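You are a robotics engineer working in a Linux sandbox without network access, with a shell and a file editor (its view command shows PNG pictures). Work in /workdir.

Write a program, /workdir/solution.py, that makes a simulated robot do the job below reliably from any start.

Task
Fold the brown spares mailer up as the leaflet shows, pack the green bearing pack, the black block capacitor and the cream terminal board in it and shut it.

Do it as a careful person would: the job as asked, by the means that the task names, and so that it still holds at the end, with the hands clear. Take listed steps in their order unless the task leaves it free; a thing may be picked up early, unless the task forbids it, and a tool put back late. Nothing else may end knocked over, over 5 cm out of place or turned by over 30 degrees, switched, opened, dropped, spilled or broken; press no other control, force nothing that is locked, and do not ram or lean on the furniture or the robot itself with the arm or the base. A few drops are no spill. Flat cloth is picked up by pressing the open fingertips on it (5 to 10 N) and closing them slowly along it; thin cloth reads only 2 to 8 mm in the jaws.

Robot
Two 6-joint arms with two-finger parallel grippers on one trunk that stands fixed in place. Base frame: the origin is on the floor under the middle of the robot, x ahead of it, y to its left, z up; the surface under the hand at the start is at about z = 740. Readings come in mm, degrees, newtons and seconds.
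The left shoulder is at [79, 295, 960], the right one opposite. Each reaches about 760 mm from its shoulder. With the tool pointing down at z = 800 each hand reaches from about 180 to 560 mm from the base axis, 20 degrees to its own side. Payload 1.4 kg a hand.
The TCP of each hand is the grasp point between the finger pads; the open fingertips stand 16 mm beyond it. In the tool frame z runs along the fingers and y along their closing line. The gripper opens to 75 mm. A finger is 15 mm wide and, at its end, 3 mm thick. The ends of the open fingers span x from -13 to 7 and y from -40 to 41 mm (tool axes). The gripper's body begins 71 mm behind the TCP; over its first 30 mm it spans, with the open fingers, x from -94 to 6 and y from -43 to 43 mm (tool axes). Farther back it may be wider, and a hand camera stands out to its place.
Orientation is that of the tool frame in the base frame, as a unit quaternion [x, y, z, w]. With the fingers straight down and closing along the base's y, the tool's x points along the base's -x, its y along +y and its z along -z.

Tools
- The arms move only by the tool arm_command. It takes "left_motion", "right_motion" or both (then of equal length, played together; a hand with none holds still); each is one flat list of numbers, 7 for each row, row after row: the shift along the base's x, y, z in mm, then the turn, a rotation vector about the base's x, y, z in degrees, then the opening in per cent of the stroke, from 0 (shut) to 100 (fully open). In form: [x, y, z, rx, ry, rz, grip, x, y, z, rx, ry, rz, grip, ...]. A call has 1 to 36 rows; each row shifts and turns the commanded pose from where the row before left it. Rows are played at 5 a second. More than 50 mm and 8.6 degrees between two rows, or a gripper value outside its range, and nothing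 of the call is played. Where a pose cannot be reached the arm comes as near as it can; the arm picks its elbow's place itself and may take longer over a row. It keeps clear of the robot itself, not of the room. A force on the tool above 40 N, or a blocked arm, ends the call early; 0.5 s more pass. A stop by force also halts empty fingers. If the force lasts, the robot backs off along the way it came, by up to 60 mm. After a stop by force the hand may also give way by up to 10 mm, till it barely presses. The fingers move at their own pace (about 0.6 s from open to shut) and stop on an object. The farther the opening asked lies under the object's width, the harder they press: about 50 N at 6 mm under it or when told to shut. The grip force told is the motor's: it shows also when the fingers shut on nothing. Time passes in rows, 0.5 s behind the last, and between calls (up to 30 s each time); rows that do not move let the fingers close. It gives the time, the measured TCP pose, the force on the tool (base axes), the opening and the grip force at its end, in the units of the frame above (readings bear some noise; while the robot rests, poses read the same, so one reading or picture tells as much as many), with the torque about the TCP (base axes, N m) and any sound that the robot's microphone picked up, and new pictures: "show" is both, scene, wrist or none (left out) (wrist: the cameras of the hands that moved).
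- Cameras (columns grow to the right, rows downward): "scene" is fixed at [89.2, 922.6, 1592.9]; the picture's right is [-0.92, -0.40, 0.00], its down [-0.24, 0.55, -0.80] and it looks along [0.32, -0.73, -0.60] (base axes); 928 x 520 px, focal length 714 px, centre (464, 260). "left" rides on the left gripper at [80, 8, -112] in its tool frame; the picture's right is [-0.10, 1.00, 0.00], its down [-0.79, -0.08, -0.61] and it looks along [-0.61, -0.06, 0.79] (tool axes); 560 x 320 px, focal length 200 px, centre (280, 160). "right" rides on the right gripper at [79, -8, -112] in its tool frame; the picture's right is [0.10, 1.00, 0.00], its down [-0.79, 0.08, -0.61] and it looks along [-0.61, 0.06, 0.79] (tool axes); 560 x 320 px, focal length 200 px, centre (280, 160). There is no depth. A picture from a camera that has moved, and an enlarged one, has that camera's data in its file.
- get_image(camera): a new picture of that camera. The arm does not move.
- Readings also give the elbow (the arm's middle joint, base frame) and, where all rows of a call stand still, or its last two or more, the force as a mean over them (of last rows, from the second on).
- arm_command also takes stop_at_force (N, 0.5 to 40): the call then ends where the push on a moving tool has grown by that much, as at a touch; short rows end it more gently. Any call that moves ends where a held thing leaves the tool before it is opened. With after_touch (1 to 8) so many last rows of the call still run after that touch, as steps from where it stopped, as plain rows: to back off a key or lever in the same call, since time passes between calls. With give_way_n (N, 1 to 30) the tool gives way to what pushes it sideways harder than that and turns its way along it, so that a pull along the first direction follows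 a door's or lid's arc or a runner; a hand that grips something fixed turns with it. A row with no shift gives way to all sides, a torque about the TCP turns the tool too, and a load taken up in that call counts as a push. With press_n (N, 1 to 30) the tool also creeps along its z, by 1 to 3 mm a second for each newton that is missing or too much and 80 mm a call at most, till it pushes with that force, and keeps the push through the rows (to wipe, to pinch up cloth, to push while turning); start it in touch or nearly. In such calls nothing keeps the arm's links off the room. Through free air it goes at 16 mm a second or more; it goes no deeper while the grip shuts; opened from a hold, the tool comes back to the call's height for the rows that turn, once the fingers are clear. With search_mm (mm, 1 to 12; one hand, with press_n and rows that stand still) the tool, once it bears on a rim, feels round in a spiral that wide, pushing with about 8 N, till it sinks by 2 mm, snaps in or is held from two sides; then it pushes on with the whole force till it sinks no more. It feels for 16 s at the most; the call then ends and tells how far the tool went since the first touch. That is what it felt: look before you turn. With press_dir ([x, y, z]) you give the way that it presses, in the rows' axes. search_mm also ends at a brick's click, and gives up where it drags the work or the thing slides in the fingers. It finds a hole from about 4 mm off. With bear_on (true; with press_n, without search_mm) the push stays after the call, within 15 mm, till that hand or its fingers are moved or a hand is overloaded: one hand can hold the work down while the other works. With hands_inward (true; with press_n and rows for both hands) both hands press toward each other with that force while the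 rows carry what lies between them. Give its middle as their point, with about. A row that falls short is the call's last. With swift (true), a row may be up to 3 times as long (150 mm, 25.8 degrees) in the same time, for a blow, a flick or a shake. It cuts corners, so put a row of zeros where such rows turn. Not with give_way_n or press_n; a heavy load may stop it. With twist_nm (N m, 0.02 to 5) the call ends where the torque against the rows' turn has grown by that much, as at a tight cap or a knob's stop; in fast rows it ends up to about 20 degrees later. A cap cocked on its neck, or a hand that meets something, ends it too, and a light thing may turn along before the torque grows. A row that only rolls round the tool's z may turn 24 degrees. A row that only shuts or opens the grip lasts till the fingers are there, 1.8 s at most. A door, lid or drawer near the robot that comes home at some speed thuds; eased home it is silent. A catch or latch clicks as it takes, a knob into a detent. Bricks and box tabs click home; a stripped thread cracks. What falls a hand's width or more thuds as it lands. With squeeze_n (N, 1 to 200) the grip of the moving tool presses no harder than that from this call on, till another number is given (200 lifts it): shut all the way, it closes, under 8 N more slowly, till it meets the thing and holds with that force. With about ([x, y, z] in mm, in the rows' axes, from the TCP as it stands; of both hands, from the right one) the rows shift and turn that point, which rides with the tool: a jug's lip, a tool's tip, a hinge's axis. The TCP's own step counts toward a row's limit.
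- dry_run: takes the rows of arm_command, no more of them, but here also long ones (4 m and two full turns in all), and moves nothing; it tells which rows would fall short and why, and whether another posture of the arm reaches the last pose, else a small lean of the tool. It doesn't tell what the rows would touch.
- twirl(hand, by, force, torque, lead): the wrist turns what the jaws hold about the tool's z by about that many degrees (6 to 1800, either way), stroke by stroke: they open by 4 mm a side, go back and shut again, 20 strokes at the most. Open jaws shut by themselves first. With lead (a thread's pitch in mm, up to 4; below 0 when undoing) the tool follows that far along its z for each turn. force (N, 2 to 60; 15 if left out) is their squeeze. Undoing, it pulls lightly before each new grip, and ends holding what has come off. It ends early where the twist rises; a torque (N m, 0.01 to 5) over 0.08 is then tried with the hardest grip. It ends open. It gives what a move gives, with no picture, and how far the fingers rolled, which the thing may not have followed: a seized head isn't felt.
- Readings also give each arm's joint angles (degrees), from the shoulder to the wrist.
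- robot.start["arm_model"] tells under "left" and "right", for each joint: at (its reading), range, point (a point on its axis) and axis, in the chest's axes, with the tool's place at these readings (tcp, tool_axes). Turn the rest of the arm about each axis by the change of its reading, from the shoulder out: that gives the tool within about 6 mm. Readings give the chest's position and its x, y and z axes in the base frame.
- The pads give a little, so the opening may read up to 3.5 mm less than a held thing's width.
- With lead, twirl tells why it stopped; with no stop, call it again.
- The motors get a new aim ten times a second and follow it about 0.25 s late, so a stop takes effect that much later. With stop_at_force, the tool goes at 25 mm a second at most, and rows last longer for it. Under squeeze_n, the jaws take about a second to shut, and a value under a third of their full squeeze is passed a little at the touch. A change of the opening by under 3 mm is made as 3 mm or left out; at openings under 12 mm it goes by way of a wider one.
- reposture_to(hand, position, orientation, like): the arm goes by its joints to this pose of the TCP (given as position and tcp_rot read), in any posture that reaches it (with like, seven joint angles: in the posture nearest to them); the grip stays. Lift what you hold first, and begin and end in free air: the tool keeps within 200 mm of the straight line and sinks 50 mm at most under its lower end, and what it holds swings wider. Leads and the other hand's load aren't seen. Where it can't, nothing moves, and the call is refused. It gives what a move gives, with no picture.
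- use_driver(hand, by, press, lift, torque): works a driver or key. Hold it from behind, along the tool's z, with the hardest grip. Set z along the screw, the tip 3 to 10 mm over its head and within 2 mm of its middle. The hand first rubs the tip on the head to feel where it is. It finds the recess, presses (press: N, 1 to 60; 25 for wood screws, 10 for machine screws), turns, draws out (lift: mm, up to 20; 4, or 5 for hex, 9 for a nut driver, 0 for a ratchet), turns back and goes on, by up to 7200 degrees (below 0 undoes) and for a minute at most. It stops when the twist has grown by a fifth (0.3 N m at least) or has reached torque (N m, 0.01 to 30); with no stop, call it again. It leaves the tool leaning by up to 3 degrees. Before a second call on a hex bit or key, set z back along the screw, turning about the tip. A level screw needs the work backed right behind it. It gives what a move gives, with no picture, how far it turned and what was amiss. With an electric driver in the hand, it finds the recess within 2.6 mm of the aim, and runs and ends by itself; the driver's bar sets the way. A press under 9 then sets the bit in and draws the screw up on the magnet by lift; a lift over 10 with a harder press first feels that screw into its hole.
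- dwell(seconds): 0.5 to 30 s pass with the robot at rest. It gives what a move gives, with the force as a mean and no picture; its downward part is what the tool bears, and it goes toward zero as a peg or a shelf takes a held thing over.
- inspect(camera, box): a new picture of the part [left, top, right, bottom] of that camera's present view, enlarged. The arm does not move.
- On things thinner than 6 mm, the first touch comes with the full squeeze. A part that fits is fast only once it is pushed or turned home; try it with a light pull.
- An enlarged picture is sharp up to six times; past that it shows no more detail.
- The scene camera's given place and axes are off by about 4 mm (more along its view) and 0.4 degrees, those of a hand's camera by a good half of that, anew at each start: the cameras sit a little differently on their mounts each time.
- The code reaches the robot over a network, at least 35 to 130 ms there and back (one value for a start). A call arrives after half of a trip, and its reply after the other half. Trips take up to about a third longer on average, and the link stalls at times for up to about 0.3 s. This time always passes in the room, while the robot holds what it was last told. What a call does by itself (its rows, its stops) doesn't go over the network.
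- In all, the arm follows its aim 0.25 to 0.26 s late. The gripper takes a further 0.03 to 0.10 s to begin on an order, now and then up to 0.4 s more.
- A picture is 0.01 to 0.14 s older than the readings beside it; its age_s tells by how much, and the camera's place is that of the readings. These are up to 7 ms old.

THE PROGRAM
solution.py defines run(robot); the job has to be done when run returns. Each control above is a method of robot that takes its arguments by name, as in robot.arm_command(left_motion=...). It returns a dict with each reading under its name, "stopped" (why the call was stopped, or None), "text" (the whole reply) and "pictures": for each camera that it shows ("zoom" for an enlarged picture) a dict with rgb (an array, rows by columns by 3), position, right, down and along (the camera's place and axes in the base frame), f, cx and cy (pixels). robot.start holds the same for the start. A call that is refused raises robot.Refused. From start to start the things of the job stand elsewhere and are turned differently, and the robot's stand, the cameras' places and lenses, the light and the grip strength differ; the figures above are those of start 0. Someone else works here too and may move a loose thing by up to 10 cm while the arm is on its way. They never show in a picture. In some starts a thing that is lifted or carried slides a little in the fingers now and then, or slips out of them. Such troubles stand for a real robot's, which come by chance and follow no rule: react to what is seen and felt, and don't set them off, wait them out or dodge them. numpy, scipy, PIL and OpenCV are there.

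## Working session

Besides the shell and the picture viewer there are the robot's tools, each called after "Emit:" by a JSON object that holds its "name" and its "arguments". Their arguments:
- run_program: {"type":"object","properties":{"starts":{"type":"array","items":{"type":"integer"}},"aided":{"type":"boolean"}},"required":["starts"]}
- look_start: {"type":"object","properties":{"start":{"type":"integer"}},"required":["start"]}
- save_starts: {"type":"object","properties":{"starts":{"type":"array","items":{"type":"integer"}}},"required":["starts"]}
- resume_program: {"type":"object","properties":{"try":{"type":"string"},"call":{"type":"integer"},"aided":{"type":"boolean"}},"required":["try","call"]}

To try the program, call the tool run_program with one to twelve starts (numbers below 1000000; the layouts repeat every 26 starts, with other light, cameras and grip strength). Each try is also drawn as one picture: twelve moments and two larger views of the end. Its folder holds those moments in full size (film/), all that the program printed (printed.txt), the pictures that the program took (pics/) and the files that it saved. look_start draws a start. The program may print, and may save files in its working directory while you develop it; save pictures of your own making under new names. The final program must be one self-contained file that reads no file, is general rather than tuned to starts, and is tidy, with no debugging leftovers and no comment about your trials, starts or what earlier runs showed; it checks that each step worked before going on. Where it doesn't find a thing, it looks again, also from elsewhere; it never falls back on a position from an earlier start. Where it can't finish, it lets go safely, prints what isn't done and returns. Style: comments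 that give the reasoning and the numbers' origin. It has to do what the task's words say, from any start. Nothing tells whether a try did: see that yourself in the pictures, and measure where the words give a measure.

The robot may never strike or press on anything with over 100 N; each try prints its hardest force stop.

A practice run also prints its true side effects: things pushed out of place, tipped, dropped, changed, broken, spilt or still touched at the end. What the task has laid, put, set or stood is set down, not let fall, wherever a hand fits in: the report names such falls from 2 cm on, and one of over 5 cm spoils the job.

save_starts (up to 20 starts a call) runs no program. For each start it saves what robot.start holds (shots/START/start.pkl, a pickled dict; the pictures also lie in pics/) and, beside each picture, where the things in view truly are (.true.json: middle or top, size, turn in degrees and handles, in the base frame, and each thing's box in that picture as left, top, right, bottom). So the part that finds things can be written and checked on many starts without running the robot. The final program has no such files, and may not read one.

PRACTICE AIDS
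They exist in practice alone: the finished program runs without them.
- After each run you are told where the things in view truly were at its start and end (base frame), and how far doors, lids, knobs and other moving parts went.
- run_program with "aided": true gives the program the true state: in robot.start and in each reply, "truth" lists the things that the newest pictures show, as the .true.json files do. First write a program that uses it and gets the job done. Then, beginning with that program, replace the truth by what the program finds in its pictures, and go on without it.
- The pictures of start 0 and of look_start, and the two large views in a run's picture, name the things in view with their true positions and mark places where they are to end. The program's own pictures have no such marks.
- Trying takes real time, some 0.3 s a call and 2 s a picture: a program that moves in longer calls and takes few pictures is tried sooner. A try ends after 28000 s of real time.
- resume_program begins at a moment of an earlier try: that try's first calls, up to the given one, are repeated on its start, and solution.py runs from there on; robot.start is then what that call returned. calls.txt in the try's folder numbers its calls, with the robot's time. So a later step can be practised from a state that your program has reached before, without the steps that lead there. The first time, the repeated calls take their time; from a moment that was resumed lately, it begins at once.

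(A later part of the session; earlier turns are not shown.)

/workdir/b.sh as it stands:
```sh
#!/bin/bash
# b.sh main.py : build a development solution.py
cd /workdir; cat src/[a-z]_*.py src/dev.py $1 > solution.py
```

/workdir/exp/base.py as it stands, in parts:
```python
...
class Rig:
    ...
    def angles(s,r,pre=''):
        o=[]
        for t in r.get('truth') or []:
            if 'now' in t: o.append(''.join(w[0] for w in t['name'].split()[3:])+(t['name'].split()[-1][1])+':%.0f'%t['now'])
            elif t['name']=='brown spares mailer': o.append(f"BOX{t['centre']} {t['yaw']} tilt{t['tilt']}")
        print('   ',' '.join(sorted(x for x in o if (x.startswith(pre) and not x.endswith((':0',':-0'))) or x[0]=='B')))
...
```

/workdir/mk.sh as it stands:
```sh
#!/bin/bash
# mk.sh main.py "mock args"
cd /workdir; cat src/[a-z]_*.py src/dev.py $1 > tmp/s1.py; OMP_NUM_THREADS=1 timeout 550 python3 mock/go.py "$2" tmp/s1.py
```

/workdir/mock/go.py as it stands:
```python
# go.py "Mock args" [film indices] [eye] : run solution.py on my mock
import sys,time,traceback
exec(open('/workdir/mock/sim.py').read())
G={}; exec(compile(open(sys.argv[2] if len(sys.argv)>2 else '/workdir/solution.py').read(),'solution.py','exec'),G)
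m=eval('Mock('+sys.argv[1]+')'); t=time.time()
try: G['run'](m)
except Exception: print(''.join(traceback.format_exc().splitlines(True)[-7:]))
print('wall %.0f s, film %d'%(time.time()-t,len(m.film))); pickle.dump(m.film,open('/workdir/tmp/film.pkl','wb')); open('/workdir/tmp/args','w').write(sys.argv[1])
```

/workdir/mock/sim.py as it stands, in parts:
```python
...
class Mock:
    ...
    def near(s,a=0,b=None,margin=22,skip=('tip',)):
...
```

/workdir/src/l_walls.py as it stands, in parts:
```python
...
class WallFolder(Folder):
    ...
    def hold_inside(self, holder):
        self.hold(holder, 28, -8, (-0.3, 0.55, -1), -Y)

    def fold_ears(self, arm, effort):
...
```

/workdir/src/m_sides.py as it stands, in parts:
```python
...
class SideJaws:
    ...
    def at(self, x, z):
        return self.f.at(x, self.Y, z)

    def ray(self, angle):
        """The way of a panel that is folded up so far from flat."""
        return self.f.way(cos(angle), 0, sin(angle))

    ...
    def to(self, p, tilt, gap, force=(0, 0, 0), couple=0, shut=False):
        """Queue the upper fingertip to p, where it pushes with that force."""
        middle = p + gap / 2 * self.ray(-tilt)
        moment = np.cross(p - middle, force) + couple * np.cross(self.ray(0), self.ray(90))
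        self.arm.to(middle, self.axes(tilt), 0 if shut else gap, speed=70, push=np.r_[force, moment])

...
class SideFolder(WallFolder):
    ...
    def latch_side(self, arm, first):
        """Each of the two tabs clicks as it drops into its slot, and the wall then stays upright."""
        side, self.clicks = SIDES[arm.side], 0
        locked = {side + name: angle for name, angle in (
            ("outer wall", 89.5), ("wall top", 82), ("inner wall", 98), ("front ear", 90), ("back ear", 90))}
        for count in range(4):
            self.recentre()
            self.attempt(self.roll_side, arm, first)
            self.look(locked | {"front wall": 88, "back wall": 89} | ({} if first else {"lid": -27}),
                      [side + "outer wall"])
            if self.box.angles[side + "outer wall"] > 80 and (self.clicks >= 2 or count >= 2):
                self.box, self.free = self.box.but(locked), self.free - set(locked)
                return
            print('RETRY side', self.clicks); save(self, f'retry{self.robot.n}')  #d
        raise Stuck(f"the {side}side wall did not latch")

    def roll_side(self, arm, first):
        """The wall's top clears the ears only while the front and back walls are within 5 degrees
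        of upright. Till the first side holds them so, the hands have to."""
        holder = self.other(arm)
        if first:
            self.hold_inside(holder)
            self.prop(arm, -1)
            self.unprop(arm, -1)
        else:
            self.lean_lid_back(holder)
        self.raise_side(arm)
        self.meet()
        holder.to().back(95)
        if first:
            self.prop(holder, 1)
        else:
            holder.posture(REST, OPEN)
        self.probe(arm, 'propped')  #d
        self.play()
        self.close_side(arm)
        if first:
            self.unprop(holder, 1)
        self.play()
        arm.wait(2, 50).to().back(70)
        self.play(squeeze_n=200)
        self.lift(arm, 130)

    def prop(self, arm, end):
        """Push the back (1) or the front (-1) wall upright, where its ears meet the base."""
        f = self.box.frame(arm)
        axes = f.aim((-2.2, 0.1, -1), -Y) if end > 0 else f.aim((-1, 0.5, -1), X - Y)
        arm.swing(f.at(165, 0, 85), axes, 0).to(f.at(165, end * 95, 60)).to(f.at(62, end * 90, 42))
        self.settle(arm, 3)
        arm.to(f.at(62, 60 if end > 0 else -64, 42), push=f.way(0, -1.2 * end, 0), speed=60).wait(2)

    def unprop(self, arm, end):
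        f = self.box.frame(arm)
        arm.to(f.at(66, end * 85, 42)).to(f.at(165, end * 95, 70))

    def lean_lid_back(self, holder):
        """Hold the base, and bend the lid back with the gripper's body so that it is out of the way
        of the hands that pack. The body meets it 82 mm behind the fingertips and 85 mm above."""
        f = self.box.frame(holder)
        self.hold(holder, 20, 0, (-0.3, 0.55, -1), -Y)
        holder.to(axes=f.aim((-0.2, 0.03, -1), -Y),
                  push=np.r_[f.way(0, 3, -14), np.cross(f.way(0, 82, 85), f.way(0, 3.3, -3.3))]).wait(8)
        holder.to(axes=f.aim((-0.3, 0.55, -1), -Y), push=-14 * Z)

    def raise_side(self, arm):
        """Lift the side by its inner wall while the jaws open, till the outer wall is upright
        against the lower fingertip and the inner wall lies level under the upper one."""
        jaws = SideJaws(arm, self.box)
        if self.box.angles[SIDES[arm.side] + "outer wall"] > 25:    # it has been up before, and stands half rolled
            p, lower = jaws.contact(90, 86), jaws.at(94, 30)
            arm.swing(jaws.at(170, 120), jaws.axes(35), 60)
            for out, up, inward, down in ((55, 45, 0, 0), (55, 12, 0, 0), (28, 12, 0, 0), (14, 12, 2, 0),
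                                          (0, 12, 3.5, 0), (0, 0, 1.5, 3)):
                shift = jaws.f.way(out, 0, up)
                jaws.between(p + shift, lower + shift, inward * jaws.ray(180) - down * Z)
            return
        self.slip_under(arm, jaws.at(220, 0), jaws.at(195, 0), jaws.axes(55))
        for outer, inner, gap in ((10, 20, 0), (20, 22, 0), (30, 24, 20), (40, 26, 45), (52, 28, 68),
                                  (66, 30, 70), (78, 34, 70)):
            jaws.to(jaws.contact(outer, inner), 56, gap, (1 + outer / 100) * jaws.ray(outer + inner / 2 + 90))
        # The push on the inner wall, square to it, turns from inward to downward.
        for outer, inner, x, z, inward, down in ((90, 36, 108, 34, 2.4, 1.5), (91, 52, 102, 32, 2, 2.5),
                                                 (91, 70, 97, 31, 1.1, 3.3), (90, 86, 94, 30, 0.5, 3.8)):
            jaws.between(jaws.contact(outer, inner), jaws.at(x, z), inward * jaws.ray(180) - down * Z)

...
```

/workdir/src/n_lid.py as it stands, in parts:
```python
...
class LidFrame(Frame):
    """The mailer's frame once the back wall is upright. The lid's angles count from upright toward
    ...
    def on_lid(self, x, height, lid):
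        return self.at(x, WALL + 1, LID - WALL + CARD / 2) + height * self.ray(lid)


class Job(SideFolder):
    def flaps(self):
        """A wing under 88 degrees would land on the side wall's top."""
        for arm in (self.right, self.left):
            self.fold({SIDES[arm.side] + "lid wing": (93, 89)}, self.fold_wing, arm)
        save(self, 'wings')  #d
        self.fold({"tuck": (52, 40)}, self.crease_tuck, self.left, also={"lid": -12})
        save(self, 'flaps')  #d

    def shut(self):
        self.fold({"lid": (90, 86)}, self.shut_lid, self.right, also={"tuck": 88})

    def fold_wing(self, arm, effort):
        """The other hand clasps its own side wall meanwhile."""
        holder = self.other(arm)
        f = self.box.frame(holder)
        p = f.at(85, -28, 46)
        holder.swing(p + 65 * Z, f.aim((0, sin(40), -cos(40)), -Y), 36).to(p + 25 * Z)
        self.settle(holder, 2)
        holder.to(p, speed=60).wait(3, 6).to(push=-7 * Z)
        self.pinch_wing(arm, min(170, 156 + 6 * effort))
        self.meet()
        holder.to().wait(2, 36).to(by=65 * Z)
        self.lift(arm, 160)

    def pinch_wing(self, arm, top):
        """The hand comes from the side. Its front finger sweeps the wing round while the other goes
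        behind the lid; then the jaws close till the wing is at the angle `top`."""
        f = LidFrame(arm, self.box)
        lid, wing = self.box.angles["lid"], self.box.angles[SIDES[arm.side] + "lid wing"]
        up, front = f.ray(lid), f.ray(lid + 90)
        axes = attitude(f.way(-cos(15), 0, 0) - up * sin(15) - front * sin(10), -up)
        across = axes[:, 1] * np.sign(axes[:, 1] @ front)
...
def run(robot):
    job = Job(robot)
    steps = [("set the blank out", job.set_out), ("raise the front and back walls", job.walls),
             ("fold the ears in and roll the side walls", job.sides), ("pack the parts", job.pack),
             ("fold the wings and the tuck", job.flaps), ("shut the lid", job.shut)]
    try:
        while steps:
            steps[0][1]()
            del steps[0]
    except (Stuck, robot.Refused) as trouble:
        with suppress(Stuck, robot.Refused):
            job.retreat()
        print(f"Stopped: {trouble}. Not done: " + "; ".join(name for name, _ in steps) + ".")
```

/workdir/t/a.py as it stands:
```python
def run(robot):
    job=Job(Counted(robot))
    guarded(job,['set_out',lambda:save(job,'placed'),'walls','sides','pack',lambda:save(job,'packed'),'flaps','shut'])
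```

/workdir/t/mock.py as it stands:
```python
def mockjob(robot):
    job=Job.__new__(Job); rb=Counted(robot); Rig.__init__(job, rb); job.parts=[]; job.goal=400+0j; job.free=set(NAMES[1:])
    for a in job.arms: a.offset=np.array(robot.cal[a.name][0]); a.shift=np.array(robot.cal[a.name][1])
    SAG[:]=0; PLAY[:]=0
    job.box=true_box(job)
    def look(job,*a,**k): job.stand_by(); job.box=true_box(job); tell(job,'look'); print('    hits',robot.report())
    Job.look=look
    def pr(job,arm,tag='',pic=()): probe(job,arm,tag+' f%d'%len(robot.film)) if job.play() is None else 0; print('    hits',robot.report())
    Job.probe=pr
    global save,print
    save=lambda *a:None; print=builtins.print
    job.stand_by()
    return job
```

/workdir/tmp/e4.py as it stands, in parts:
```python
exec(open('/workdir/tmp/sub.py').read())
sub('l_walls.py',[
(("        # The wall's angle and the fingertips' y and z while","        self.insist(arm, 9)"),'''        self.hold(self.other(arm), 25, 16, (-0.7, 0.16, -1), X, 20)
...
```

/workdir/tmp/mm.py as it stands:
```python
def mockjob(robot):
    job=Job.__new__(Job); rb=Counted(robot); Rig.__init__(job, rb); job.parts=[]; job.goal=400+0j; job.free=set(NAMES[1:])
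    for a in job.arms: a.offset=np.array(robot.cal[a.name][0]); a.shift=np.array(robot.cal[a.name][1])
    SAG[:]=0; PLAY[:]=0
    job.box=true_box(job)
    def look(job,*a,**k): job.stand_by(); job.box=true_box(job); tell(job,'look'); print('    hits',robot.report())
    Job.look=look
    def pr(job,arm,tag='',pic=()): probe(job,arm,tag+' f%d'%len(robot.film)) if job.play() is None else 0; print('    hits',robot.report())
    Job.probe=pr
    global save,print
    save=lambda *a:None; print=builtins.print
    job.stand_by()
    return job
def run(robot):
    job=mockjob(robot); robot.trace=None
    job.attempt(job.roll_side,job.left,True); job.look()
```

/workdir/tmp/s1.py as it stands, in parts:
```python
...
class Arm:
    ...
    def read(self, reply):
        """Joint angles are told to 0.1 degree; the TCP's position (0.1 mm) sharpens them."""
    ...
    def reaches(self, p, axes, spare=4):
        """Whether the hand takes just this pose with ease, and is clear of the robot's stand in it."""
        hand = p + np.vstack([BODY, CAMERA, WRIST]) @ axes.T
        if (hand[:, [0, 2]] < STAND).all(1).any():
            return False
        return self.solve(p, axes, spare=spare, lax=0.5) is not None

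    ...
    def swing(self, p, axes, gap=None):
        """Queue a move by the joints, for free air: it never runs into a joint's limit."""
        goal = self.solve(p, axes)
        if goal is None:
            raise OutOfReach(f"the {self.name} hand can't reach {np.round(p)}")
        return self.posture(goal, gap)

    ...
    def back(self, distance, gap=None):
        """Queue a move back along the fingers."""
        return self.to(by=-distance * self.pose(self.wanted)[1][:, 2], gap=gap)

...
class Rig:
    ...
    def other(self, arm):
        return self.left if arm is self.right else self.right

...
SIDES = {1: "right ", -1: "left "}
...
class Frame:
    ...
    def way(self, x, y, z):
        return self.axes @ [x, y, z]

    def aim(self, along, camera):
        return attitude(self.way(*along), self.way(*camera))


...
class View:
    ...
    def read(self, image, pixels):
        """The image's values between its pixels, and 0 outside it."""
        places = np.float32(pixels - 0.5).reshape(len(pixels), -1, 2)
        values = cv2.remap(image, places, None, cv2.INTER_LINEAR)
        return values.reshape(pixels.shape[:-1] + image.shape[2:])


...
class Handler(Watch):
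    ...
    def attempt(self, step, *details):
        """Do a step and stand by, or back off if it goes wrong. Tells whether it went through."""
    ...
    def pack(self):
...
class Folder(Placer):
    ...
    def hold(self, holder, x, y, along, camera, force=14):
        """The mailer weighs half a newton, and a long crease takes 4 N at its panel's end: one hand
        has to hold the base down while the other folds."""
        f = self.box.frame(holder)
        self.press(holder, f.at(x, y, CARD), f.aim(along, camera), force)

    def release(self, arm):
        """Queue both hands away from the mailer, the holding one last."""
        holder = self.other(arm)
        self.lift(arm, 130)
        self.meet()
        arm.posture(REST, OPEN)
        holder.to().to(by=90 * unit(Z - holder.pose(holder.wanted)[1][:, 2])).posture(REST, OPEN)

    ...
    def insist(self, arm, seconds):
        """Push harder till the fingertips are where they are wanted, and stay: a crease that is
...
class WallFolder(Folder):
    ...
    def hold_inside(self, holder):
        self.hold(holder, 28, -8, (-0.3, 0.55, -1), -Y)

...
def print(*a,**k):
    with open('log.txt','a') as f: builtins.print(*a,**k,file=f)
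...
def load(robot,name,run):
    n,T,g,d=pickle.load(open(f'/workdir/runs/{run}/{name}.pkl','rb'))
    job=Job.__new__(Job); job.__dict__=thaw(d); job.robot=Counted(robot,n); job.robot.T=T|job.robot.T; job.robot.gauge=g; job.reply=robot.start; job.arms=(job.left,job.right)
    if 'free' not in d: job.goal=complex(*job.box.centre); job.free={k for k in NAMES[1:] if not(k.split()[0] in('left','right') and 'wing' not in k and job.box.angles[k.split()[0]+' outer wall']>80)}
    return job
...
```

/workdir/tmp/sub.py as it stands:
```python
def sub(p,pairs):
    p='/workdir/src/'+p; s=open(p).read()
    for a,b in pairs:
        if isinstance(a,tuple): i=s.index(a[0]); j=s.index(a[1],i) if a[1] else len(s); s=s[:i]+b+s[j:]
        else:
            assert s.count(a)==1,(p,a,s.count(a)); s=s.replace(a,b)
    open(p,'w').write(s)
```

```bash
cd /workdir; grep -n "def near" -A16 mock/sim.py | cut -c1-220; python3 - <<'E'
import pickle
s=pickle.load(open('/workdir/shots/0/start.pkl','rb'))
m=s['arm_model']['right']
for k,v in m.items(): print(k,v)
E
```

```text
115:    def near(s,a=0,b=None,margin=22,skip=('tip',)):
116-        m=s.m; d=mujoco.MjData(m); old=m.geom_margin.copy(); m.geom_margin[:]=margin/1e3; m.body_margin[:]=margin/1e3; o={}
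117-        for i in range(a,len(s.film) if b is None else b):
118-            d.qpos[:]=s.film[i][1]; mujoco.mj_kinematics(m,d); mujoco.mj_collision(m,d)
119-            for c in range(d.ncon):
120-                N=sorted(m.geom(int(g)).name.split('#')[0] for g in d.contact[c].geom); W=[x.split()[-1] for x in N]; v=d.contact[c].dist*1e3
121-                if v<margin and any(w in('tip','finger','body','motor','motor5','stalk','camera','wrist','fore','upper') for w in W) and not any(w in skip for w in W): o[tuple(N)]=min(o.get(tuple(N),(99,0)),(v,i))
122-        m.geom_margin[:]=old; m.body_margin[:]=0
123-        return ', '.join(f"{a}/{b} {v:.0f}@{i}".replace('right ','R').replace('left ','L') for (a,b),(v,i) in sorted(o.items(),key=lambda e:e[1][1]))
124-    def draw(s,qpos,eye,at,W=400,H=300,f=620):
125-        d=mujoco.MjData(s.m); d.qpos[:]=qpos; mujoco.mj_kinematics(s.m,d); al=unit(np.subtract(at,eye)); rt=unit(np.cross(al,[0,0,1.])); C=np.c_[rt,np.cross(al,rt),al]
126-        im=np.full((H,W,3),200,'u1'); Z=np.zeros((H,W),'f4'); uu,vv=np.meshgrid((np.arange(W)-W/2)/f,(np.arange(H)-H/2)/f)
127-        for n,V in s.V.items():
128-            b=s.m.geom(n).bodyid[0]; X=((V@d.xmat[b].reshape(3,3).T+d.xpos[b])*1e3)
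129-            if n=='table': X[:,1]=np.clip(X[:,1],at[1]-300,at[1]+300); X[:,0]=np.clip(X[:,0],0,at[0]+300)
130-            X=(X-eye)@C
131-            if X[:,2].min()<40 or any(w in n for w in('upper','fore','wrist','motor','stand')): continue
at [33.2, 19.27, 0.0, 87.78, 73.63, 89.38, 32.58]
range [[-148.0, 173.0], [-88.0, 118.0], [0.0, 0.0], [2.0, 175.0], [-88.0, 88.0], [2.0, 178.0], [-118.0, 118.0]]
point [[60.0, -300.0, -40.9], [76.7, -289.0, 0.0], [76.7, -289.0, 0.0], [149.6, -241.3, 249.2], [360.4, -103.4, 234.7], [392.7, -82.3, 160.2], [359.1, -103.9, 125.4]]
axis [[0.0, 0.0, 1.0], [-0.5475, 0.8368, 0.0], [0.0, 0.0, 0.0], [-0.5475, 0.8368, 0.0], [-0.5475, 0.8368, 0.0], [-0.8367, -0.5475, 0.0119], [-0.0159, 0.0025, -0.9999]]
slides [False, False, False, False, False, False, False]
tcp [313.0, -104.0, -4.9]
tool_axes [[-0.9998, -0.0107, 0.0158], [-0.0107, 0.9999, 0.0027], [-0.0159, 0.0025, -0.9999]]
```

```bash
cd /workdir; sed -i 's/(0, 12, 3.5, 0), (0, 0, 1.5, 3))/(0, 12, 4, 0), (0, 0, 3, 2))/' src/m_sides.py; sed -n '295,312p' runs/056_start15/calls.txt | tr '\n' ';'; cat > t/empty.py <<'E'
def run(robot):
    pass
E
cp t/empty.py solution.py
```

```text
295 596.5 s inspect;296 602.9 s arm_command;297 603.7 s arm_command;298 609.2 s arm_command;299 610.0 s arm_command;300 610.8 s arm_command;301 611.5 s arm_command;302 613.0 s arm_command;303 613.9 s arm_command;304 614.7 s arm_command;305 615.5 s arm_command;306 616.2 s arm_command;307 617.5 s arm_command;308 625.7 s arm_command;309 628.5 s arm_command;310 629.2 s arm_command;311 630.8 s arm_command;312 633.5 s arm_command;
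```

Emit:
{"name": "resume_program", "arguments": {"try": "056_start15", "call": 295}}

```text
start 15: the program ran to its end; ended at 597 s after 0 calls; force stops 1, the hardest at 40 N; side effects: none; picture: runs/058_start15/film.png
truly, at the start (base frame, mm): brown spares mailer middle [395.0, 125.0, 742.0], turned -71.0 degrees; green bearing pack middle [389.0, 307.0, 752.0], turned 154.0 degrees; brown spares mailer inside top [399.0, 126.0, 743.0], turned -71.0 degrees; black block capacitor middle [506.0, 294.0, 753.0], turned 8.0 degrees; cream terminal board middle [355.0, -271.0, 751.0], turned -39.0 degrees; brown spares mailer left outer wall middle [358.0, 236.0, 742.0], turned to -0.0 degrees (shut 90.0, open 0.0); brown spares mailer left wall top middle [347.0, 267.0, 742.0], turned to 0.0 degrees (shut 90.0, open 0.0); brown spares mailer left front ear middle [280.0, 202.0, 742.0], turned to -0.0 degrees (shut 90.0, open 0.0); brown spares mailer right front ear middle [351.0, -6.0, 742.0], turned to -0.0 degrees (shut 90.0, open 0.0); brown spares mailer left inner wall middle [337.0, 297.0, 741.0], turned to 0.0 degrees (shut 90.0, open 0.0); brown spares mailer left back ear middle [440.0, 256.0, 742.0], turned to 0.0 degrees (shut 90.0, open 0.0); brown spares mailer front wall middle [315.0, 98.0, 742.0], turned to -0.0 degrees (shut 90.0, open 0.0); brown spares mailer right outer wall middle [433.0, 14.0, 742.0], turned to 0.0 degrees (shut 90.0, open 0.0); brown spares mailer right wall top middle [443.0, -17.0, 742.0], turned to -0.0 degrees (shut 90.0, open 0.0); brown spares mailer right inner wall middle [454.0, -47.0, 742.0], turned to -0.0 degrees (shut 90.0, open 0.0); brown spares mailer back wall middle [477.0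, 152.0, 742.0], turned to 0.0 degrees (shut 90.0, open 0.0)
truly, at the end (base frame, mm): brown spares mailer middle [443.0, -27.0, 741.0], turned -86.0 degrees; green bearing pack middle [535.0, 379.0, 749.0], turned -169.0 degrees; brown spares mailer inside top [447.0, -27.0, 743.0], turned -86.0 degrees; black block capacitor middle [331.0, 380.0, 750.0], turned 18.0 degrees; cream terminal board middle [511.0, -345.0, 751.0], turned -5.0 degrees; brown spares mailer right front ear middle [409.0, -117.0, 775.0], turned to 85.5 degrees (shut 90.0, open 0.0); brown spares mailer right lid wing middle [537.0, -120.0, 851.0], turned to 0.2 degrees (shut 90.0, open 0.0); brown spares mailer left lid wing middle [517.0, 75.0, 853.0], turned to 19.8 degrees (shut 90.0, open 0.0); brown spares mailer left inner wall middle [430.0, 152.0, 750.0], turned to 18.2 degrees (shut 90.0, open 0.0); brown spares mailer left front ear middle [398.0, 56.0, 775.0], turned to 87.4 degrees (shut 90.0, open 0.0); brown spares mailer right inner wall middle [455.0, -207.0, 753.0], turned to 20.5 degrees (shut 90.0, open 0.0); brown spares mailer right wall top middle [453.0, -177.0, 742.0], turned to 1.4 degrees (shut 90.0, open 0.0); brown spares mailer front wall middle [379.0, -32.0, 769.0], turned to 75.5 degrees (shut 90.0, open 0.0); brown spares mailer left wall top middle [432.0, 122.0, 742.0], turned to -0.2 degrees (shut 90.0, open 0.0); brown spares mailer right outer wall middle [451.0, -145.0, 742.0], turned to 0.1 degrees (shut 90.0, open 0.0); brown spares mailer right back ear middle [487.0, -112.0, 774.0], turned to 85.4 degrees (shut 90.0, open 0.0)
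truly, parts that move: brown spares mailer left outer wall turns from 90 (shut) to 0 (open) degrees: -0 at the start, -0.1 to 0.3 on the way, 0 at the end; brown spares mailer left wall top turns from 90 (shut) to 0 (open) degrees: 0 at the start, -0.2 to 2.3 on the way, -0.2 at the end; brown spares mailer left front ear turns from 90 (shut) to 0 (open) degrees: -0 at the start, -14.3 to 152.2 on the way, 87.4 at the end; brown spares mailer right front ear turns from 90 (shut) to 0 (open) degrees: -0 at the start, -14.3 to 152.6 on the way, 85.5 at the end; brown spares mailer left inner wall turns from 90 (shut) to 0 (open) degrees: 0 at the start, -0.2 to 46.2 on the way, 18.2 at the end; brown spares mailer left back ear turns from 90 (shut) to 0 (open) degrees: 0 at the start, -2.2 to 147.1 on the way, 85.7 at the end; brown spares mailer front wall turns from 90 (shut) to 0 (open) degrees: -0 at the start, -0.1 to 141.7 on the way, 75.5 at the end; brown spares mailer right outer wall turns from 90 (shut) to 0 (open) degrees: 0 at the start, -0.1 to 0.2 on the way, 0.1 at the end
```

Emit:
{"name": "resume_program", "arguments": {"try": "056_start15", "call": 307}}

```text
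start 15: the program ran to its end; ended at 617 s after 0 calls; force stops 0; side effects: sp box is still touched; sp box left inner is still touched; picture: runs/059_start15/film.png
truly, at the start (base frame, mm): brown spares mailer middle [395.0, 125.0, 742.0], turned -71.0 degrees; green bearing pack middle [389.0, 307.0, 752.0], turned 154.0 degrees; brown spares mailer inside top [399.0, 126.0, 743.0], turned -71.0 degrees; black block capacitor middle [506.0, 294.0, 753.0], turned 8.0 degrees; cream terminal board middle [355.0, -271.0, 751.0], turned -39.0 degrees; brown spares mailer left outer wall middle [358.0, 236.0, 742.0], turned to -0.0 degrees (shut 90.0, open 0.0); brown spares mailer left wall top middle [347.0, 267.0, 742.0], turned to 0.0 degrees (shut 90.0, open 0.0); brown spares mailer left front ear middle [280.0, 202.0, 742.0], turned to -0.0 degrees (shut 90.0, open 0.0); brown spares mailer right front ear middle [351.0, -6.0, 742.0], turned to -0.0 degrees (shut 90.0, open 0.0); brown spares mailer left inner wall middle [337.0, 297.0, 741.0], turned to 0.0 degrees (shut 90.0, open 0.0); brown spares mailer left back ear middle [440.0, 256.0, 742.0], turned to 0.0 degrees (shut 90.0, open 0.0); brown spares mailer front wall middle [315.0, 98.0, 742.0], turned to -0.0 degrees (shut 90.0, open 0.0); brown spares mailer right outer wall middle [433.0, 14.0, 742.0], turned to 0.0 degrees (shut 90.0, open 0.0); brown spares mailer right wall top middle [443.0, -17.0, 742.0], turned to -0.0 degrees (shut 90.0, open 0.0); brown spares mailer right inner wall middle [454.0, -47.0, 742.0], turned to -0.0 degrees (shut 90.0, open 0.0); brown spares mailer back wall middle [477.0, 152.0, 742.0], turned to 0.0 degrees (shut 90.0, open 0.0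)
truly, at the end (base frame, mm): brown spares mailer middle [443.0, -27.0, 741.0], turned -86.0 degrees; green bearing pack middle [535.0, 379.0, 749.0], turned -169.0 degrees; brown spares mailer inside top [447.0, -27.0, 743.0], turned -86.0 degrees; black block capacitor middle [331.0, 380.0, 750.0], turned 18.0 degrees; cream terminal board middle [511.0, -345.0, 751.0], turned -5.0 degrees; brown spares mailer left inner wall middle [431.0, 151.0, 756.0], turned to 21.8 degrees (shut 90.0, open 0.0); brown spares mailer front wall middle [384.0, -31.0, 770.0], turned to 84.3 degrees (shut 90.0, open 0.0); brown spares mailer right front ear middle [414.0, -116.0, 772.0], turned to 85.5 degrees (shut 90.0, open 0.0); brown spares mailer left wall top middle [433.0, 122.0, 744.0], turned to 2.2 degrees (shut 90.0, open 0.0); brown spares mailer right back ear middle [487.0, -111.0, 774.0], turned to 85.3 degrees (shut 90.0, open 0.0); brown spares mailer back wall middle [506.0, -23.0, 770.0], turned to 77.1 degrees (shut 90.0, open 0.0); brown spares mailer right outer wall middle [451.0, -144.0, 742.0], turned to 0.1 degrees (shut 90.0, open 0.0); brown spares mailer left outer wall middle [435.0, 90.0, 742.0], turned to 1.7 degrees (shut 90.0, open 0.0); brown spares mailer right wall top middle [453.0, -177.0, 742.0], turned to 1.4 degrees (shut 90.0, open 0.0); brown spares mailer left front ear middle [403.0, 56.0, 772.0], turned to 87.3 degrees (shut 90.0, open 0.0); brown spares mailer left back ear middle [475.0, 62.0, 774.0], turned to 85.7 degrees (shut 90.0, open 0.0)
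truly, parts that move: brown spares mailer left outer wall turns from 90 (shut) to 0 (open) degrees: -0 at the start, -0 to 1.7 on the way, 1.7 at the end; brown spares mailer left wall top turns from 90 (shut) to 0 (open) degrees: 0 at the start, -0.2 to 2.2 on the way, 2.2 at the end; brown spares mailer left front ear turns from 90 (shut) to 0 (open) degrees: -0 at the start, -0 to 87.4 on the way, 87.3 at the end; brown spares mailer right front ear turns from 90 (shut) to 0 (open) degrees: -0 at the start, -0 to 85.5 on the way, 85.5 at the end; brown spares mailer left inner wall turns from 90 (shut) to 0 (open) degrees: 0 at the start, 0 to 21.8 on the way, 21.8 at the end; brown spares mailer left back ear turns from 90 (shut) to 0 (open) degrees: 0 at the start, 0 to 85.7 on the way, 85.7 at the end; brown spares mailer front wall turns from 90 (shut) to 0 (open) degrees: -0 at the start, -0 to 84.3 on the way, 84.3 at the end; brown spares mailer right outer wall turns from 90 (shut) to 0 (open) degrees: 0 at the start, 0 to 0.1 on the way, 0.1 at the end
```

Emit:
{"name": "resume_program", "arguments": {"try": "056_start15", "call": 311}}

```text
start 15: the program ran to its end; ended at 631 s after 0 calls; force stops 0; side effects: sp box left side is still touched; sp box left inner is still touched; sp box back is still touched; sp box right dust is still touched; picture: runs/060_start15/film.png
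truly, at the start (base frame, mm): brown spares mailer middle [395.0, 125.0, 742.0], turned -71.0 degrees; green bearing pack middle [389.0, 307.0, 752.0], turned 154.0 degrees; brown spares mailer inside top [399.0, 126.0, 743.0], turned -71.0 degrees; black block capacitor middle [506.0, 294.0, 753.0], turned 8.0 degrees; cream terminal board middle [355.0, -271.0, 751.0], turned -39.0 degrees; brown spares mailer left outer wall middle [358.0, 236.0, 742.0], turned to -0.0 degrees (shut 90.0, open 0.0); brown spares mailer left wall top middle [347.0, 267.0, 742.0], turned to 0.0 degrees (shut 90.0, open 0.0); brown spares mailer left front ear middle [280.0, 202.0, 742.0], turned to -0.0 degrees (shut 90.0, open 0.0); brown spares mailer right front ear middle [351.0, -6.0, 742.0], turned to -0.0 degrees (shut 90.0, open 0.0); brown spares mailer left inner wall middle [337.0, 297.0, 741.0], turned to 0.0 degrees (shut 90.0, open 0.0); brown spares mailer left back ear middle [440.0, 256.0, 742.0], turned to 0.0 degrees (shut 90.0, open 0.0); brown spares mailer front wall middle [315.0, 98.0, 742.0], turned to -0.0 degrees (shut 90.0, open 0.0); brown spares mailer right outer wall middle [433.0, 14.0, 742.0], turned to 0.0 degrees (shut 90.0, open 0.0); brown spares mailer right wall top middle [443.0, -17.0, 742.0], turned to -0.0 degrees (shut 90.0, open 0.0); brown spares mailer right inner wall middle [454.0, -47.0, 742.0], turned to -0.0 degrees (shut 90.0, open 0.0); brown spares mailer back wall middle [477.0, 152.0, 742.0], turned to 0.0 degrees (shut 90.0, open 0.0)
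truly, at the end (base frame, mm): brown spares mailer middle [437.0, -21.0, 742.0], turned -88.0 degrees; green bearing pack middle [535.0, 379.0, 749.0], turned -169.0 degrees; black block capacitor middle [331.0, 380.0, 750.0], turned 18.0 degrees; cream terminal board middle [511.0, -345.0, 751.0], turned -5.0 degrees; brown spares mailer left front ear middle [400.0, 63.0, 772.0], turned to 90.0 degrees (shut 90.0, open 0.0); brown spares mailer left wall top middle [434.0, 65.0, 802.0], turned to 39.1 degrees (shut 90.0, open 0.0); brown spares mailer left inner wall middle [435.0, 35.0, 801.0], turned to 58.6 degrees (shut 90.0, open 0.0); brown spares mailer left outer wall middle [434.0, 67.0, 771.0], turned to 90.4 degrees (shut 90.0, open 0.0); brown spares mailer right back ear middle [475.0, -106.0, 772.0], turned to 85.3 degrees (shut 90.0, open 0.0); brown spares mailer left back ear middle [469.0, 65.0, 771.0], turned to 90.0 degrees (shut 90.0, open 0.0); brown spares mailer right lid wing middle [517.0, -116.0, 854.0], turned to -3.4 degrees (shut 90.0, open 0.0); brown spares mailer back wall middle [497.0, -19.0, 771.0], turned to 84.4 degrees (shut 90.0, open 0.0); brown spares mailer front wall middle [378.0, -23.0, 770.0], turned to 84.0 degrees (shut 90.0, open 0.0); brown spares mailer right outer wall middle [441.0, -138.0, 742.0], turned to 0.0 degrees (shut 90.0, open 0.0); brown spares mailer lid middle [512.0, -18.0, 853.0], turned to -7.3 degrees (shut 90.0, open 0.0); brown spares mailer right front ear middle [406.0, -109.0, 772.0], turned to 85.5 degrees (shut 90.0, open 0.0)
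truly, parts that move: brown spares mailer left outer wall turns from 90 (shut) to 0 (open) degrees: -0 at the start, -0 to 90.4 on the way, 90.4 at the end; brown spares mailer left wall top turns from 90 (shut) to 0 (open) degrees: 0 at the start, 0 to 39.1 on the way, 39.1 at the end; brown spares mailer left front ear turns from 90 (shut) to 0 (open) degrees: -0 at the start, -0 to 90 on the way, 90 at the end; brown spares mailer right front ear turns from 90 (shut) to 0 (open) degrees: -0 at the start, -0 to 85.5 on the way, 85.5 at the end; brown spares mailer left inner wall turns from 90 (shut) to 0 (open) degrees: 0 at the start, 0 to 58.6 on the way, 58.6 at the end; brown spares mailer left back ear turns from 90 (shut) to 0 (open) degrees: 0 at the start, 0 to 91 on the way, 90 at the end; brown spares mailer front wall turns from 90 (shut) to 0 (open) degrees: -0 at the start, -0 to 84.3 on the way, 84 at the end; brown spares mailer right outer wall turns from 90 (shut) to 0 (open) degrees: 0 at the start, 0 to 0.1 on the way, 0 at the end
```

Emit:
{"name": "resume_program", "arguments": {"try": "056_start15", "call": 323}}

```text
start 15: the program ran to its end; ended at 648 s after 0 calls; force stops 0; side effects: none; picture: runs/061_start15/film.png
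truly, at the start (base frame, mm): brown spares mailer middle [395.0, 125.0, 742.0], turned -71.0 degrees; green bearing pack middle [389.0, 307.0, 752.0], turned 154.0 degrees; brown spares mailer inside top [399.0, 126.0, 743.0], turned -71.0 degrees; black block capacitor middle [506.0, 294.0, 753.0], turned 8.0 degrees; cream terminal board middle [355.0, -271.0, 751.0], turned -39.0 degrees; brown spares mailer left outer wall middle [358.0, 236.0, 742.0], turned to -0.0 degrees (shut 90.0, open 0.0); brown spares mailer left wall top middle [347.0, 267.0, 742.0], turned to 0.0 degrees (shut 90.0, open 0.0); brown spares mailer left front ear middle [280.0, 202.0, 742.0], turned to -0.0 degrees (shut 90.0, open 0.0); brown spares mailer right front ear middle [351.0, -6.0, 742.0], turned to -0.0 degrees (shut 90.0, open 0.0); brown spares mailer left inner wall middle [337.0, 297.0, 741.0], turned to 0.0 degrees (shut 90.0, open 0.0); brown spares mailer left back ear middle [440.0, 256.0, 742.0], turned to 0.0 degrees (shut 90.0, open 0.0); brown spares mailer front wall middle [315.0, 98.0, 742.0], turned to -0.0 degrees (shut 90.0, open 0.0); brown spares mailer right outer wall middle [433.0, 14.0, 742.0], turned to 0.0 degrees (shut 90.0, open 0.0); brown spares mailer right wall top middle [443.0, -17.0, 742.0], turned to -0.0 degrees (shut 90.0, open 0.0); brown spares mailer right inner wall middle [454.0, -47.0, 742.0], turned to -0.0 degrees (shut 90.0, open 0.0); brown spares mailer back wall middle [477.0, 152.0, 742.0], turned to 0.0 degrees (shut 90.0, open 0.0)
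truly, at the end (base frame, mm): brown spares mailer middle [414.0, -23.0, 741.0], turned -82.0 degrees; green bearing pack middle [535.0, 379.0, 749.0], turned -169.0 degrees; brown spares mailer inside top [418.0, -22.0, 743.0], turned -82.0 degrees; black block capacitor middle [331.0, 380.0, 750.0], turned 18.0 degrees; cream terminal board middle [511.0, -345.0, 751.0], turned -5.0 degrees; brown spares mailer left inner wall middle [400.0, 76.0, 806.0], turned to 68.9 degrees (shut 90.0, open 0.0); brown spares mailer left lid wing middle [481.0, 85.0, 853.0], turned to 19.6 degrees (shut 90.0, open 0.0); brown spares mailer left wall top middle [396.0, 101.0, 791.0], turned to 33.4 degrees (shut 90.0, open 0.0); brown spares mailer right front ear middle [391.0, -113.0, 772.0], turned to 85.4 degrees (shut 90.0, open 0.0); brown spares mailer right lid wing middle [515.0, -107.0, 851.0], turned to -1.3 degrees (shut 90.0, open 0.0); brown spares mailer left front ear middle [367.0, 58.0, 772.0], turned to 87.3 degrees (shut 90.0, open 0.0); brown spares mailer left outer wall middle [399.0, 83.0, 764.0], turned to 51.8 degrees (shut 90.0, open 0.0); brown spares mailer right inner wall middle [439.0, -200.0, 754.0], turned to 20.5 degrees (shut 90.0, open 0.0); brown spares mailer right wall top middle [435.0, -171.0, 742.0], turned to 1.3 degrees (shut 90.0, open 0.0); brown spares mailer left back ear middle [439.0, 69.0, 774.0], turned to 85.6 degrees (shut 90.0, open 0.0); brown spares mailer tuck flap middle [528.0, -6.0, 925.0], turned to -1.0 degrees (shut 90.0, open 0.0)
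truly, parts that move: brown spares mailer left outer wall turns from 90 (shut) to 0 (open) degrees: -0 at the start, -0 to 90.6 on the way, 51.8 at the end; brown spares mailer left wall top turns from 90 (shut) to 0 (open) degrees: 0 at the start, 0 to 60.7 on the way, 33.4 at the end; brown spares mailer left front ear turns from 90 (shut) to 0 (open) degrees: -0 at the start, -0 to 90 on the way, 87.3 at the end; brown spares mailer right front ear turns from 90 (shut) to 0 (open) degrees: -0 at the start, -0 to 85.5 on the way, 85.4 at the end; brown spares mailer left inner wall turns from 90 (shut) to 0 (open) degrees: 0 at the start, 0 to 124.2 on the way, 68.9 at the end; brown spares mailer left back ear turns from 90 (shut) to 0 (open) degrees: 0 at the start, 0 to 91 on the way, 85.6 at the end; brown spares mailer front wall turns from 90 (shut) to 0 (open) degrees: -0 at the start, -0 to 84.3 on the way, 84 at the end; brown spares mailer right outer wall turns from 90 (shut) to 0 (open) degrees: 0 at the start, 0 to 0.5 on the way, 0.5 at the end
```

```bash
cd /workdir; cat solution.py; sed -n '311,324p' runs/056_start15/calls.txt | tr '\n' ';'
```

```text
def run(robot):
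    pass
311 630.8 s arm_command;312 633.5 s arm_command;313 635.4 s arm_command;314 635.5 s get_image;315 637.2 s arm_command;316 638.5 s arm_command;317 640.0 s arm_command;318 641.8 s arm_command;319 644.5 s arm_command;320 647.9 s arm_command;321 648.0 s inspect;322 648.2 s inspect;323 648.4 s inspect;324 655.8 s arm_command;
```

```bash
cd /workdir
cat > tmp/e1.py <<'E'
exec(open('/workdir/tmp/sub.py').read())
sub('m_sides.py',[
("""            self.look(locked | {"front wall": 88, "back wall": 89} | ({} if first else {"lid": -27}),
                      [side + "outer wall"])
""","""            self.look(locked | {"front wall": 88, "back wall": 89}, [side + "outer wall"])
"""),
("""        if first:
            self.hold_inside(holder)
            self.prop(arm, -1)
            self.unprop(arm, -1)
        else:
            self.lean_lid_back(holder)
""","""        self.hold_inside(holder)
        if first:
            self.prop(arm, -1)
            self.unprop(arm, -1)
"""),
(("    def lean_lid_back","    def raise_side"),""),
("f.aim((-2.2, 0.1, -1), -Y)","f.aim((-2.6, 0.1, -1), -Y)"),
(".to(f.at(62, end * 90, 42))",".to(f.at(69, end * 90, 42))"),
("arm.to(f.at(62, 60 if","arm.to(f.at(69, 60 if"),
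("arm.to(f.at(66, end * 85, 42))","arm.to(f.at(72, end * 85, 42))"),
])
sub('n_lid.py',[
("""class Job(SideFolder):
""","""class Job(SideFolder):
    def fill(self):
        for effort in range(3):
            if self.box.angles["lid"] < -12:
                break
            self.attempt(self.lean_lid, self.right, effort)
            self.look({"lid": -26}, ["lid"])
        self.pack()

    def lean_lid(self, arm, effort):
        \"\"\"Bend the lid back with the fingertips, out of the way of the hands that pack.\"\"\"
        f, lid = LidFrame(arm, self.box), self.box.angles["lid"]

        def before(angle):
            return f.on_lid(45, 72, angle) + 5 * f.ray(angle + 90)

        self.hold_inside(self.other(arm))
        arm.swing(before(lid + 25) + f.way(40, -25, 30), f.aim((-0.7, 0.6, -0.4), Z), 0).to(before(lid + 25))
        for angle in np.linspace(lid, -54 - 4 * effort, 6):
            arm.to(before(angle), push=np.clip((lid - angle) / 8, 0, 2.5) * f.ray(angle - 90))
        self.insist(arm, 3)
        arm.to(before(-30)).to(before(0)).back(50)
        self.release(arm)

"""),
("job.pack)","job.fill)"),
])
E
python3 tmp/e1.py; sed -i "s/'pack'/'fill'/" t/a.py
cat > t/m1.py <<'E'
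def run(robot):
    job=mockjob(robot); robot.trace=None
    job.attempt(job.lean_lid,job.right,0); job.look(); print(robot.near())
E
cat t/mock.py t/m1.py > tmp/mm.py; time ./mk.sh tmp/mm.py "blank=(418,-2,-88),edge=300,rigid=True,angles={'lid':0,'right lid wing':20}" | cut -c1-400
cat > t/m1.py <<'E'
def run(robot):
    job=mockjob(robot); robot.trace=None
    job.attempt(job.roll_side,job.left,True); job.look(); print(robot.near())
E
cat t/mock.py t/m1.py > tmp/mm.py;  ./mk.sh tmp/mm.py "blank=(415,0,-90),edge=300,angles={'lid':0,'back wall':78,'front wall':82,'left inner wall':12,'right inner wall':12,**{a+b:86 for a in('left ','right ') for b in('front ear','back ear')}}" | cut -c1-600
```

```text
TROUBLE OutOfReach("the right hand can't reach [419. -87. 893.]")
[look] c3 t6 box(418,-2,-88,tilt0) BW89 FW90 LBE89 LFE90 LIW94 LOW90 LWT86 RBE89 RFE90 RIW94 RLW20 ROW90 RWT86
    hits 

wall 2 s, film 24
felt 0.3
[under f70] c6 t16 box(415,0,-90,tilt0) BW76 FW82 LBE86 LFE86 LIW15 LOW3 LWT3 RBE86 RFE86 RIW12
      l tip [191.8 -16.2   7. ] miss [ 3.2  2.2 -0.8] F [-0.2 -0.2  0.4] dq [-0.3  0.  -0.1 -0.1  0.4 -0.1] gap -1.0
    hits base/Rtip 18, front wall/Ltip 4, Linner wall/Ltip 1, Ltip/table 4
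[propped f125] c9 t28 box(414,-1,-91,tilt0) BW91 LBE89 LFE88 LIW30 LOW82 LWT70
      l tip [ 73.3 -18.   43.9] miss [-3.3  4.   6.2] F [ 0.4 -0.6 -1.7] dq [-0.2 -0.2 -0.3 -0.9 -1.   0.3] gap 62.9
    hits back wall/Rtip 4, base/Rtip 16, Linner wall/Ltip 3
[rolled f136] c10 t30 box(412,-1,-93,tilt0) BW89 LIW72 LOW89 LWT86
      l tip [ 81.6 -17.5  29.1] miss [-1.5  3.5  0.3] F [ 0.2  0.8 -5. ] dq [-0.1  0.1 -0.  -0.8  0.2  0.5] gap 33.4
    hits back wall/Rtip 1, Lfinger/Louter wall 6, Linner wall/Ltip 9, Louter wall/Ltip 6
[pinched f143] c11 t32 box(413,0,-92,tilt0) FW84 LFE90 LIW116 LOW90 LWT64
      l tip [ 86.2 -17.7  30.4] miss [-1.2  3.7 -2.4] F [-0.1  1.6 -5.4] dq [ 0.2  0.7 -0.1 -1.2  1.2  1.8] gap 9.0
    hits back wall/Rtip 2, Lfinger/Linner wall 3, Lfinger/Louter wall 41, Linner wall/Ltip 59, Louter wall/Ltip 15
[down -7 f147] c12 t33 box(413,0,-92,tilt0) LIW104 LWT76
      l tip [ 87.8 -17.8  29.8] miss [-0.8  3.8 -2.4] F [ 1.7  0.5 -7.9] dq [-0.1  0.6  0.  -1.3  0.7  1.6] gap 13.1
    hits back wall/Rtip 1, Lfinger/Linner wall 4, Lfinger/Louter wall 15, Linner wall/Ltip 22, Louter wall/Ltip 15
[down -14 f150] c13 t34 box(413,0,-92,tilt0) LIW95 LWT86
      l tip [ 89.4 -17.7  29. ] miss [-0.6  3.7 -1.8] F [ 1.7  0.1 -6.8] dq [-0.   0.5  0.  -1.2  0.8  1.2] gap 17.2
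    hits back wall/Rtip 1, Lfinger/Louter wall 18, Linner wall/Ltip 24, Louter wall/Ltip 15
[down -21 f153] c14 t35 box(413,0,-92,tilt0) LIW91 LWT90
      l tip [ 90.9 -17.7  28.7] miss [-0.3  3.7 -1.7] F [ 1.5 -0.1 -5.9] dq [ 0.   0.5 -0.  -1.1  1.   0.8] gap 21.5
    hits back wall/Rtip 2, Lfinger/Louter wall 22, Linner wall/Ltip 29, Louter wall/Ltip 8
[look] c17 t42 box(412,3,-91,tilt0) LIW106 LWT70
    hits back wall/Rtip 1, Lfinger/Linner wall 14, Lfinger/Louter wall 19, Linner wall/Ltip 23, Louter wall/Ltip 21
front wall/Rfinger 3@37, front wall/Rbody 3@38, Lbody/table 11@62, Lfinger/table 13@63, Rbody/Rfront ear 3@87, Rfinger/Rfront ear 14@91, Lfinger/Llid wing 20@121, Lfinger/Louter wall -0@134, back wall/Rfinger 6@135, lid/Rfinger 14@135, Rback ear/Rfinger 5@135, Rbody/Rlid wing 0@136, Lfinger/Lfront ear 3@139, Rfinger/Rlid wing 3@139, front wall/Lfinger 9@152, front wall/Lbody 18@152, Lfinger/Lwall top 0@155, Lfinger/Linner wall -0@160
wall 18 s, film 183
real	0m3.359s
user	0m2.666s
sys	0m0.229s
```

```bash
cd /workdir; sed -i 's/f.aim((-2.6, 0.1, -1), -Y)/f.aim((-3, 0.1, -1), -Y)/' src/m_sides.py; sed -i 's/f.aim((-0.7, 0.6, -0.4), Z)/f.aim((-0.6, 0.65, -0.5), -Y)/' src/n_lid.py
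cat > t/m1.py <<'E'
def run(robot):
    job=mockjob(robot); robot.trace=None
    for al in ((-0.6,0.65,-0.5),(-0.45,0.8,-0.5),(-0.7,0.6,-0.4),(-0.5,0.7,-0.6)):
        f=LidFrame(job.right,job.box)
        print(al,[job.right.reaches(f.on_lid(45,72,a)+5*f.ray(a+90),f.aim(al,-Y),8) for a in (25,0,-30,-62)])
    job.attempt(job.lean_lid,job.right,0); job.look(); print(robot.near())
E
cat t/mock.py t/m1.py > tmp/mm.py; time ./mk.sh tmp/mm.py "blank=(418,-2,-88),edge=300,rigid=True,angles={'lid':0,'right lid wing':20}" | cut -c1-400
```

```text
(-0.6, 0.65, -0.5) [True, True, True, True]
(-0.45, 0.8, -0.5) [True, True, True, True]
(-0.7, 0.6, -0.4) [True, True, True, True]
(-0.5, 0.7, -0.6) [True, True, True, True]
[flat f38] c2 t8 box(418,-2,-88,tilt0) BW89 FW90 LBE89 LFE90 LIW94 LOW90 LWT86 lid-53 RBE89 RFE90 RIW94 RLW20 ROW90 RWT86
      r tip [ 45.2 112.2 104.2] miss [-0.2  0.6  1.7] F [-0.   1.5 -1.9] dq [ 0.  -0.2 -0.  -0.1  0.   0.2] gap -1.0
    hits base/Ltip 9, Lbody/Lwall top 12, lid/Rtip 2
[look] c4 t17 box(418,-2,-88,tilt0) lid-23
    hits base/Ltip 11, Lbody/Lwall top 11, lid/Rtip 2
Lfinger/tuck 15@23, Lbody/tuck 18@23, Lbody/lid 18@26, Lfinger/lid 14@26, Lfinger/Llid wing 14@26, Lbody/Llid wing 18@26, front wall/Lbody 5@31, Lbody/Lwall top -0@31, Lbody/Linner wall 2@31, Rfinger/Rlid wing -0@31, lid/Rfinger 5@31, Rfinger/tuck 7@31, front wall/Lfinger 6@38, Lbody/Lfront ear 4@38, Rbody/Rlid wing 21@38, Lbody/Louter wall 2@41, Lfinger/Lwall top 12@48, Lfinger/Linner wall 11@48,
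wall 7 s, film 68
real	0m7.821s
user	0m7.502s
sys	0m0.124s
```

```bash
cd /workdir; cat > tmp/e1.py <<'E'
exec(open('/workdir/tmp/sub.py').read())
sub('l_walls.py',[
("""        self.hold(holder, 28, -8, (-0.3, 0.55, -1), -Y)
""","""        \"\"\"Over a side wall that is up, the hand stands straighter to keep its body off it.\"\"\"
        up = self.box.angles[SIDES[holder.side] + "outer wall"] > 25
        self.hold(holder, 20 if up else 28, -6, (-0.1, 0.42, -1) if up else (-0.3, 0.55, -1), -Y)
"""),
])
sub('n_lid.py',[("(-0.6, 0.65, -0.5)","(-0.48, 0.78, -0.5)")])
E
python3 tmp/e1.py
cat t/mock.py t/m1.py > tmp/mm.py; time ./mk.sh tmp/mm.py "blank=(418,-2,-88),edge=300,rigid=True,angles={'lid':0,'right lid wing':20}" | cut -c1-700 | tail -8
```

```text
(-0.5, 0.7, -0.6) [True, True, True, True]
[flat f38] c2 t8 box(418,-2,-88,tilt0) BW89 FW89 LBE89 LFE90 LIW94 LOW90 LWT86 lid-51 RBE89 RFE90 RIW94 RLW20 ROW90 RWT86
      r tip [ 45.1 112.5 105.2] miss [-0.1  0.3  0.7] F [-0.3  2.  -2.4] dq [ 0.1 -0.1  0.  -0.   0.2  0.2] gap -1.0
    hits base/Ltip 17, lid/Rtip 2
[look] c4 t17 box(418,-2,-88,tilt0) lid-23
    hits base/Ltip 19, lid/Rtip 2
Lbody/tuck 5@23, Lfinger/tuck 3@23, Lfinger/lid 3@24, Lbody/lid 6@27, Lbody/Llid wing 9@27, Lwrist/tuck 7@27, Rfinger/tuck 12@31, lid/Rfinger 11@32, Rfinger/Rlid wing 9@32, Lwrist/Rbody 18@33, Lbody/Lwall top 19@35, Lbody/Linner wall 19@36, front wall/Lbody 19@37, front wall/Lfinger 17@37
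wall 6 s, film 68
real	0m7.563s
user	0m7.159s
sys	0m0.152s
```

```bash
cd /workdir; sed -i 's/20 if up else 28, -6, (-0.1, 0.42, -1) if up else (-0.3, 0.55, -1)/20 if up else 28, -8, (-0.1 if up else -0.3, 0.52, -1)/' src/l_walls.py
./mk.sh tmp/mm.py "blank=(418,-2,-88),edge=300,rigid=True,angles={'lid':0,'right lid wing':20}" | cut -c1-700 | tail -3; ./b.sh t/a.py; python3 -c "import ast;ast.parse(open('/workdir/solution.py').read())"
```

```text
    hits base/Ltip 18, lid/Rtip 2
Lfinger/tuck 13@23, Lbody/tuck 16@23, Lbody/lid 17@26, Lfinger/lid 14@26, Lbody/Llid wing 18@27, Rfinger/tuck 12@31, lid/Rfinger 11@32, Rfinger/Rlid wing 9@32, Lbody/Linner wall 17@33, Lwrist/Rbody 16@33, Lbody/Lwall top 18@34, Lbody/Lfront ear 22@34, front wall/Lfinger 9@37, front wall/Lbody 12@39, Lwrist/Rfinger 21@49
wall 6 s, film 69
```

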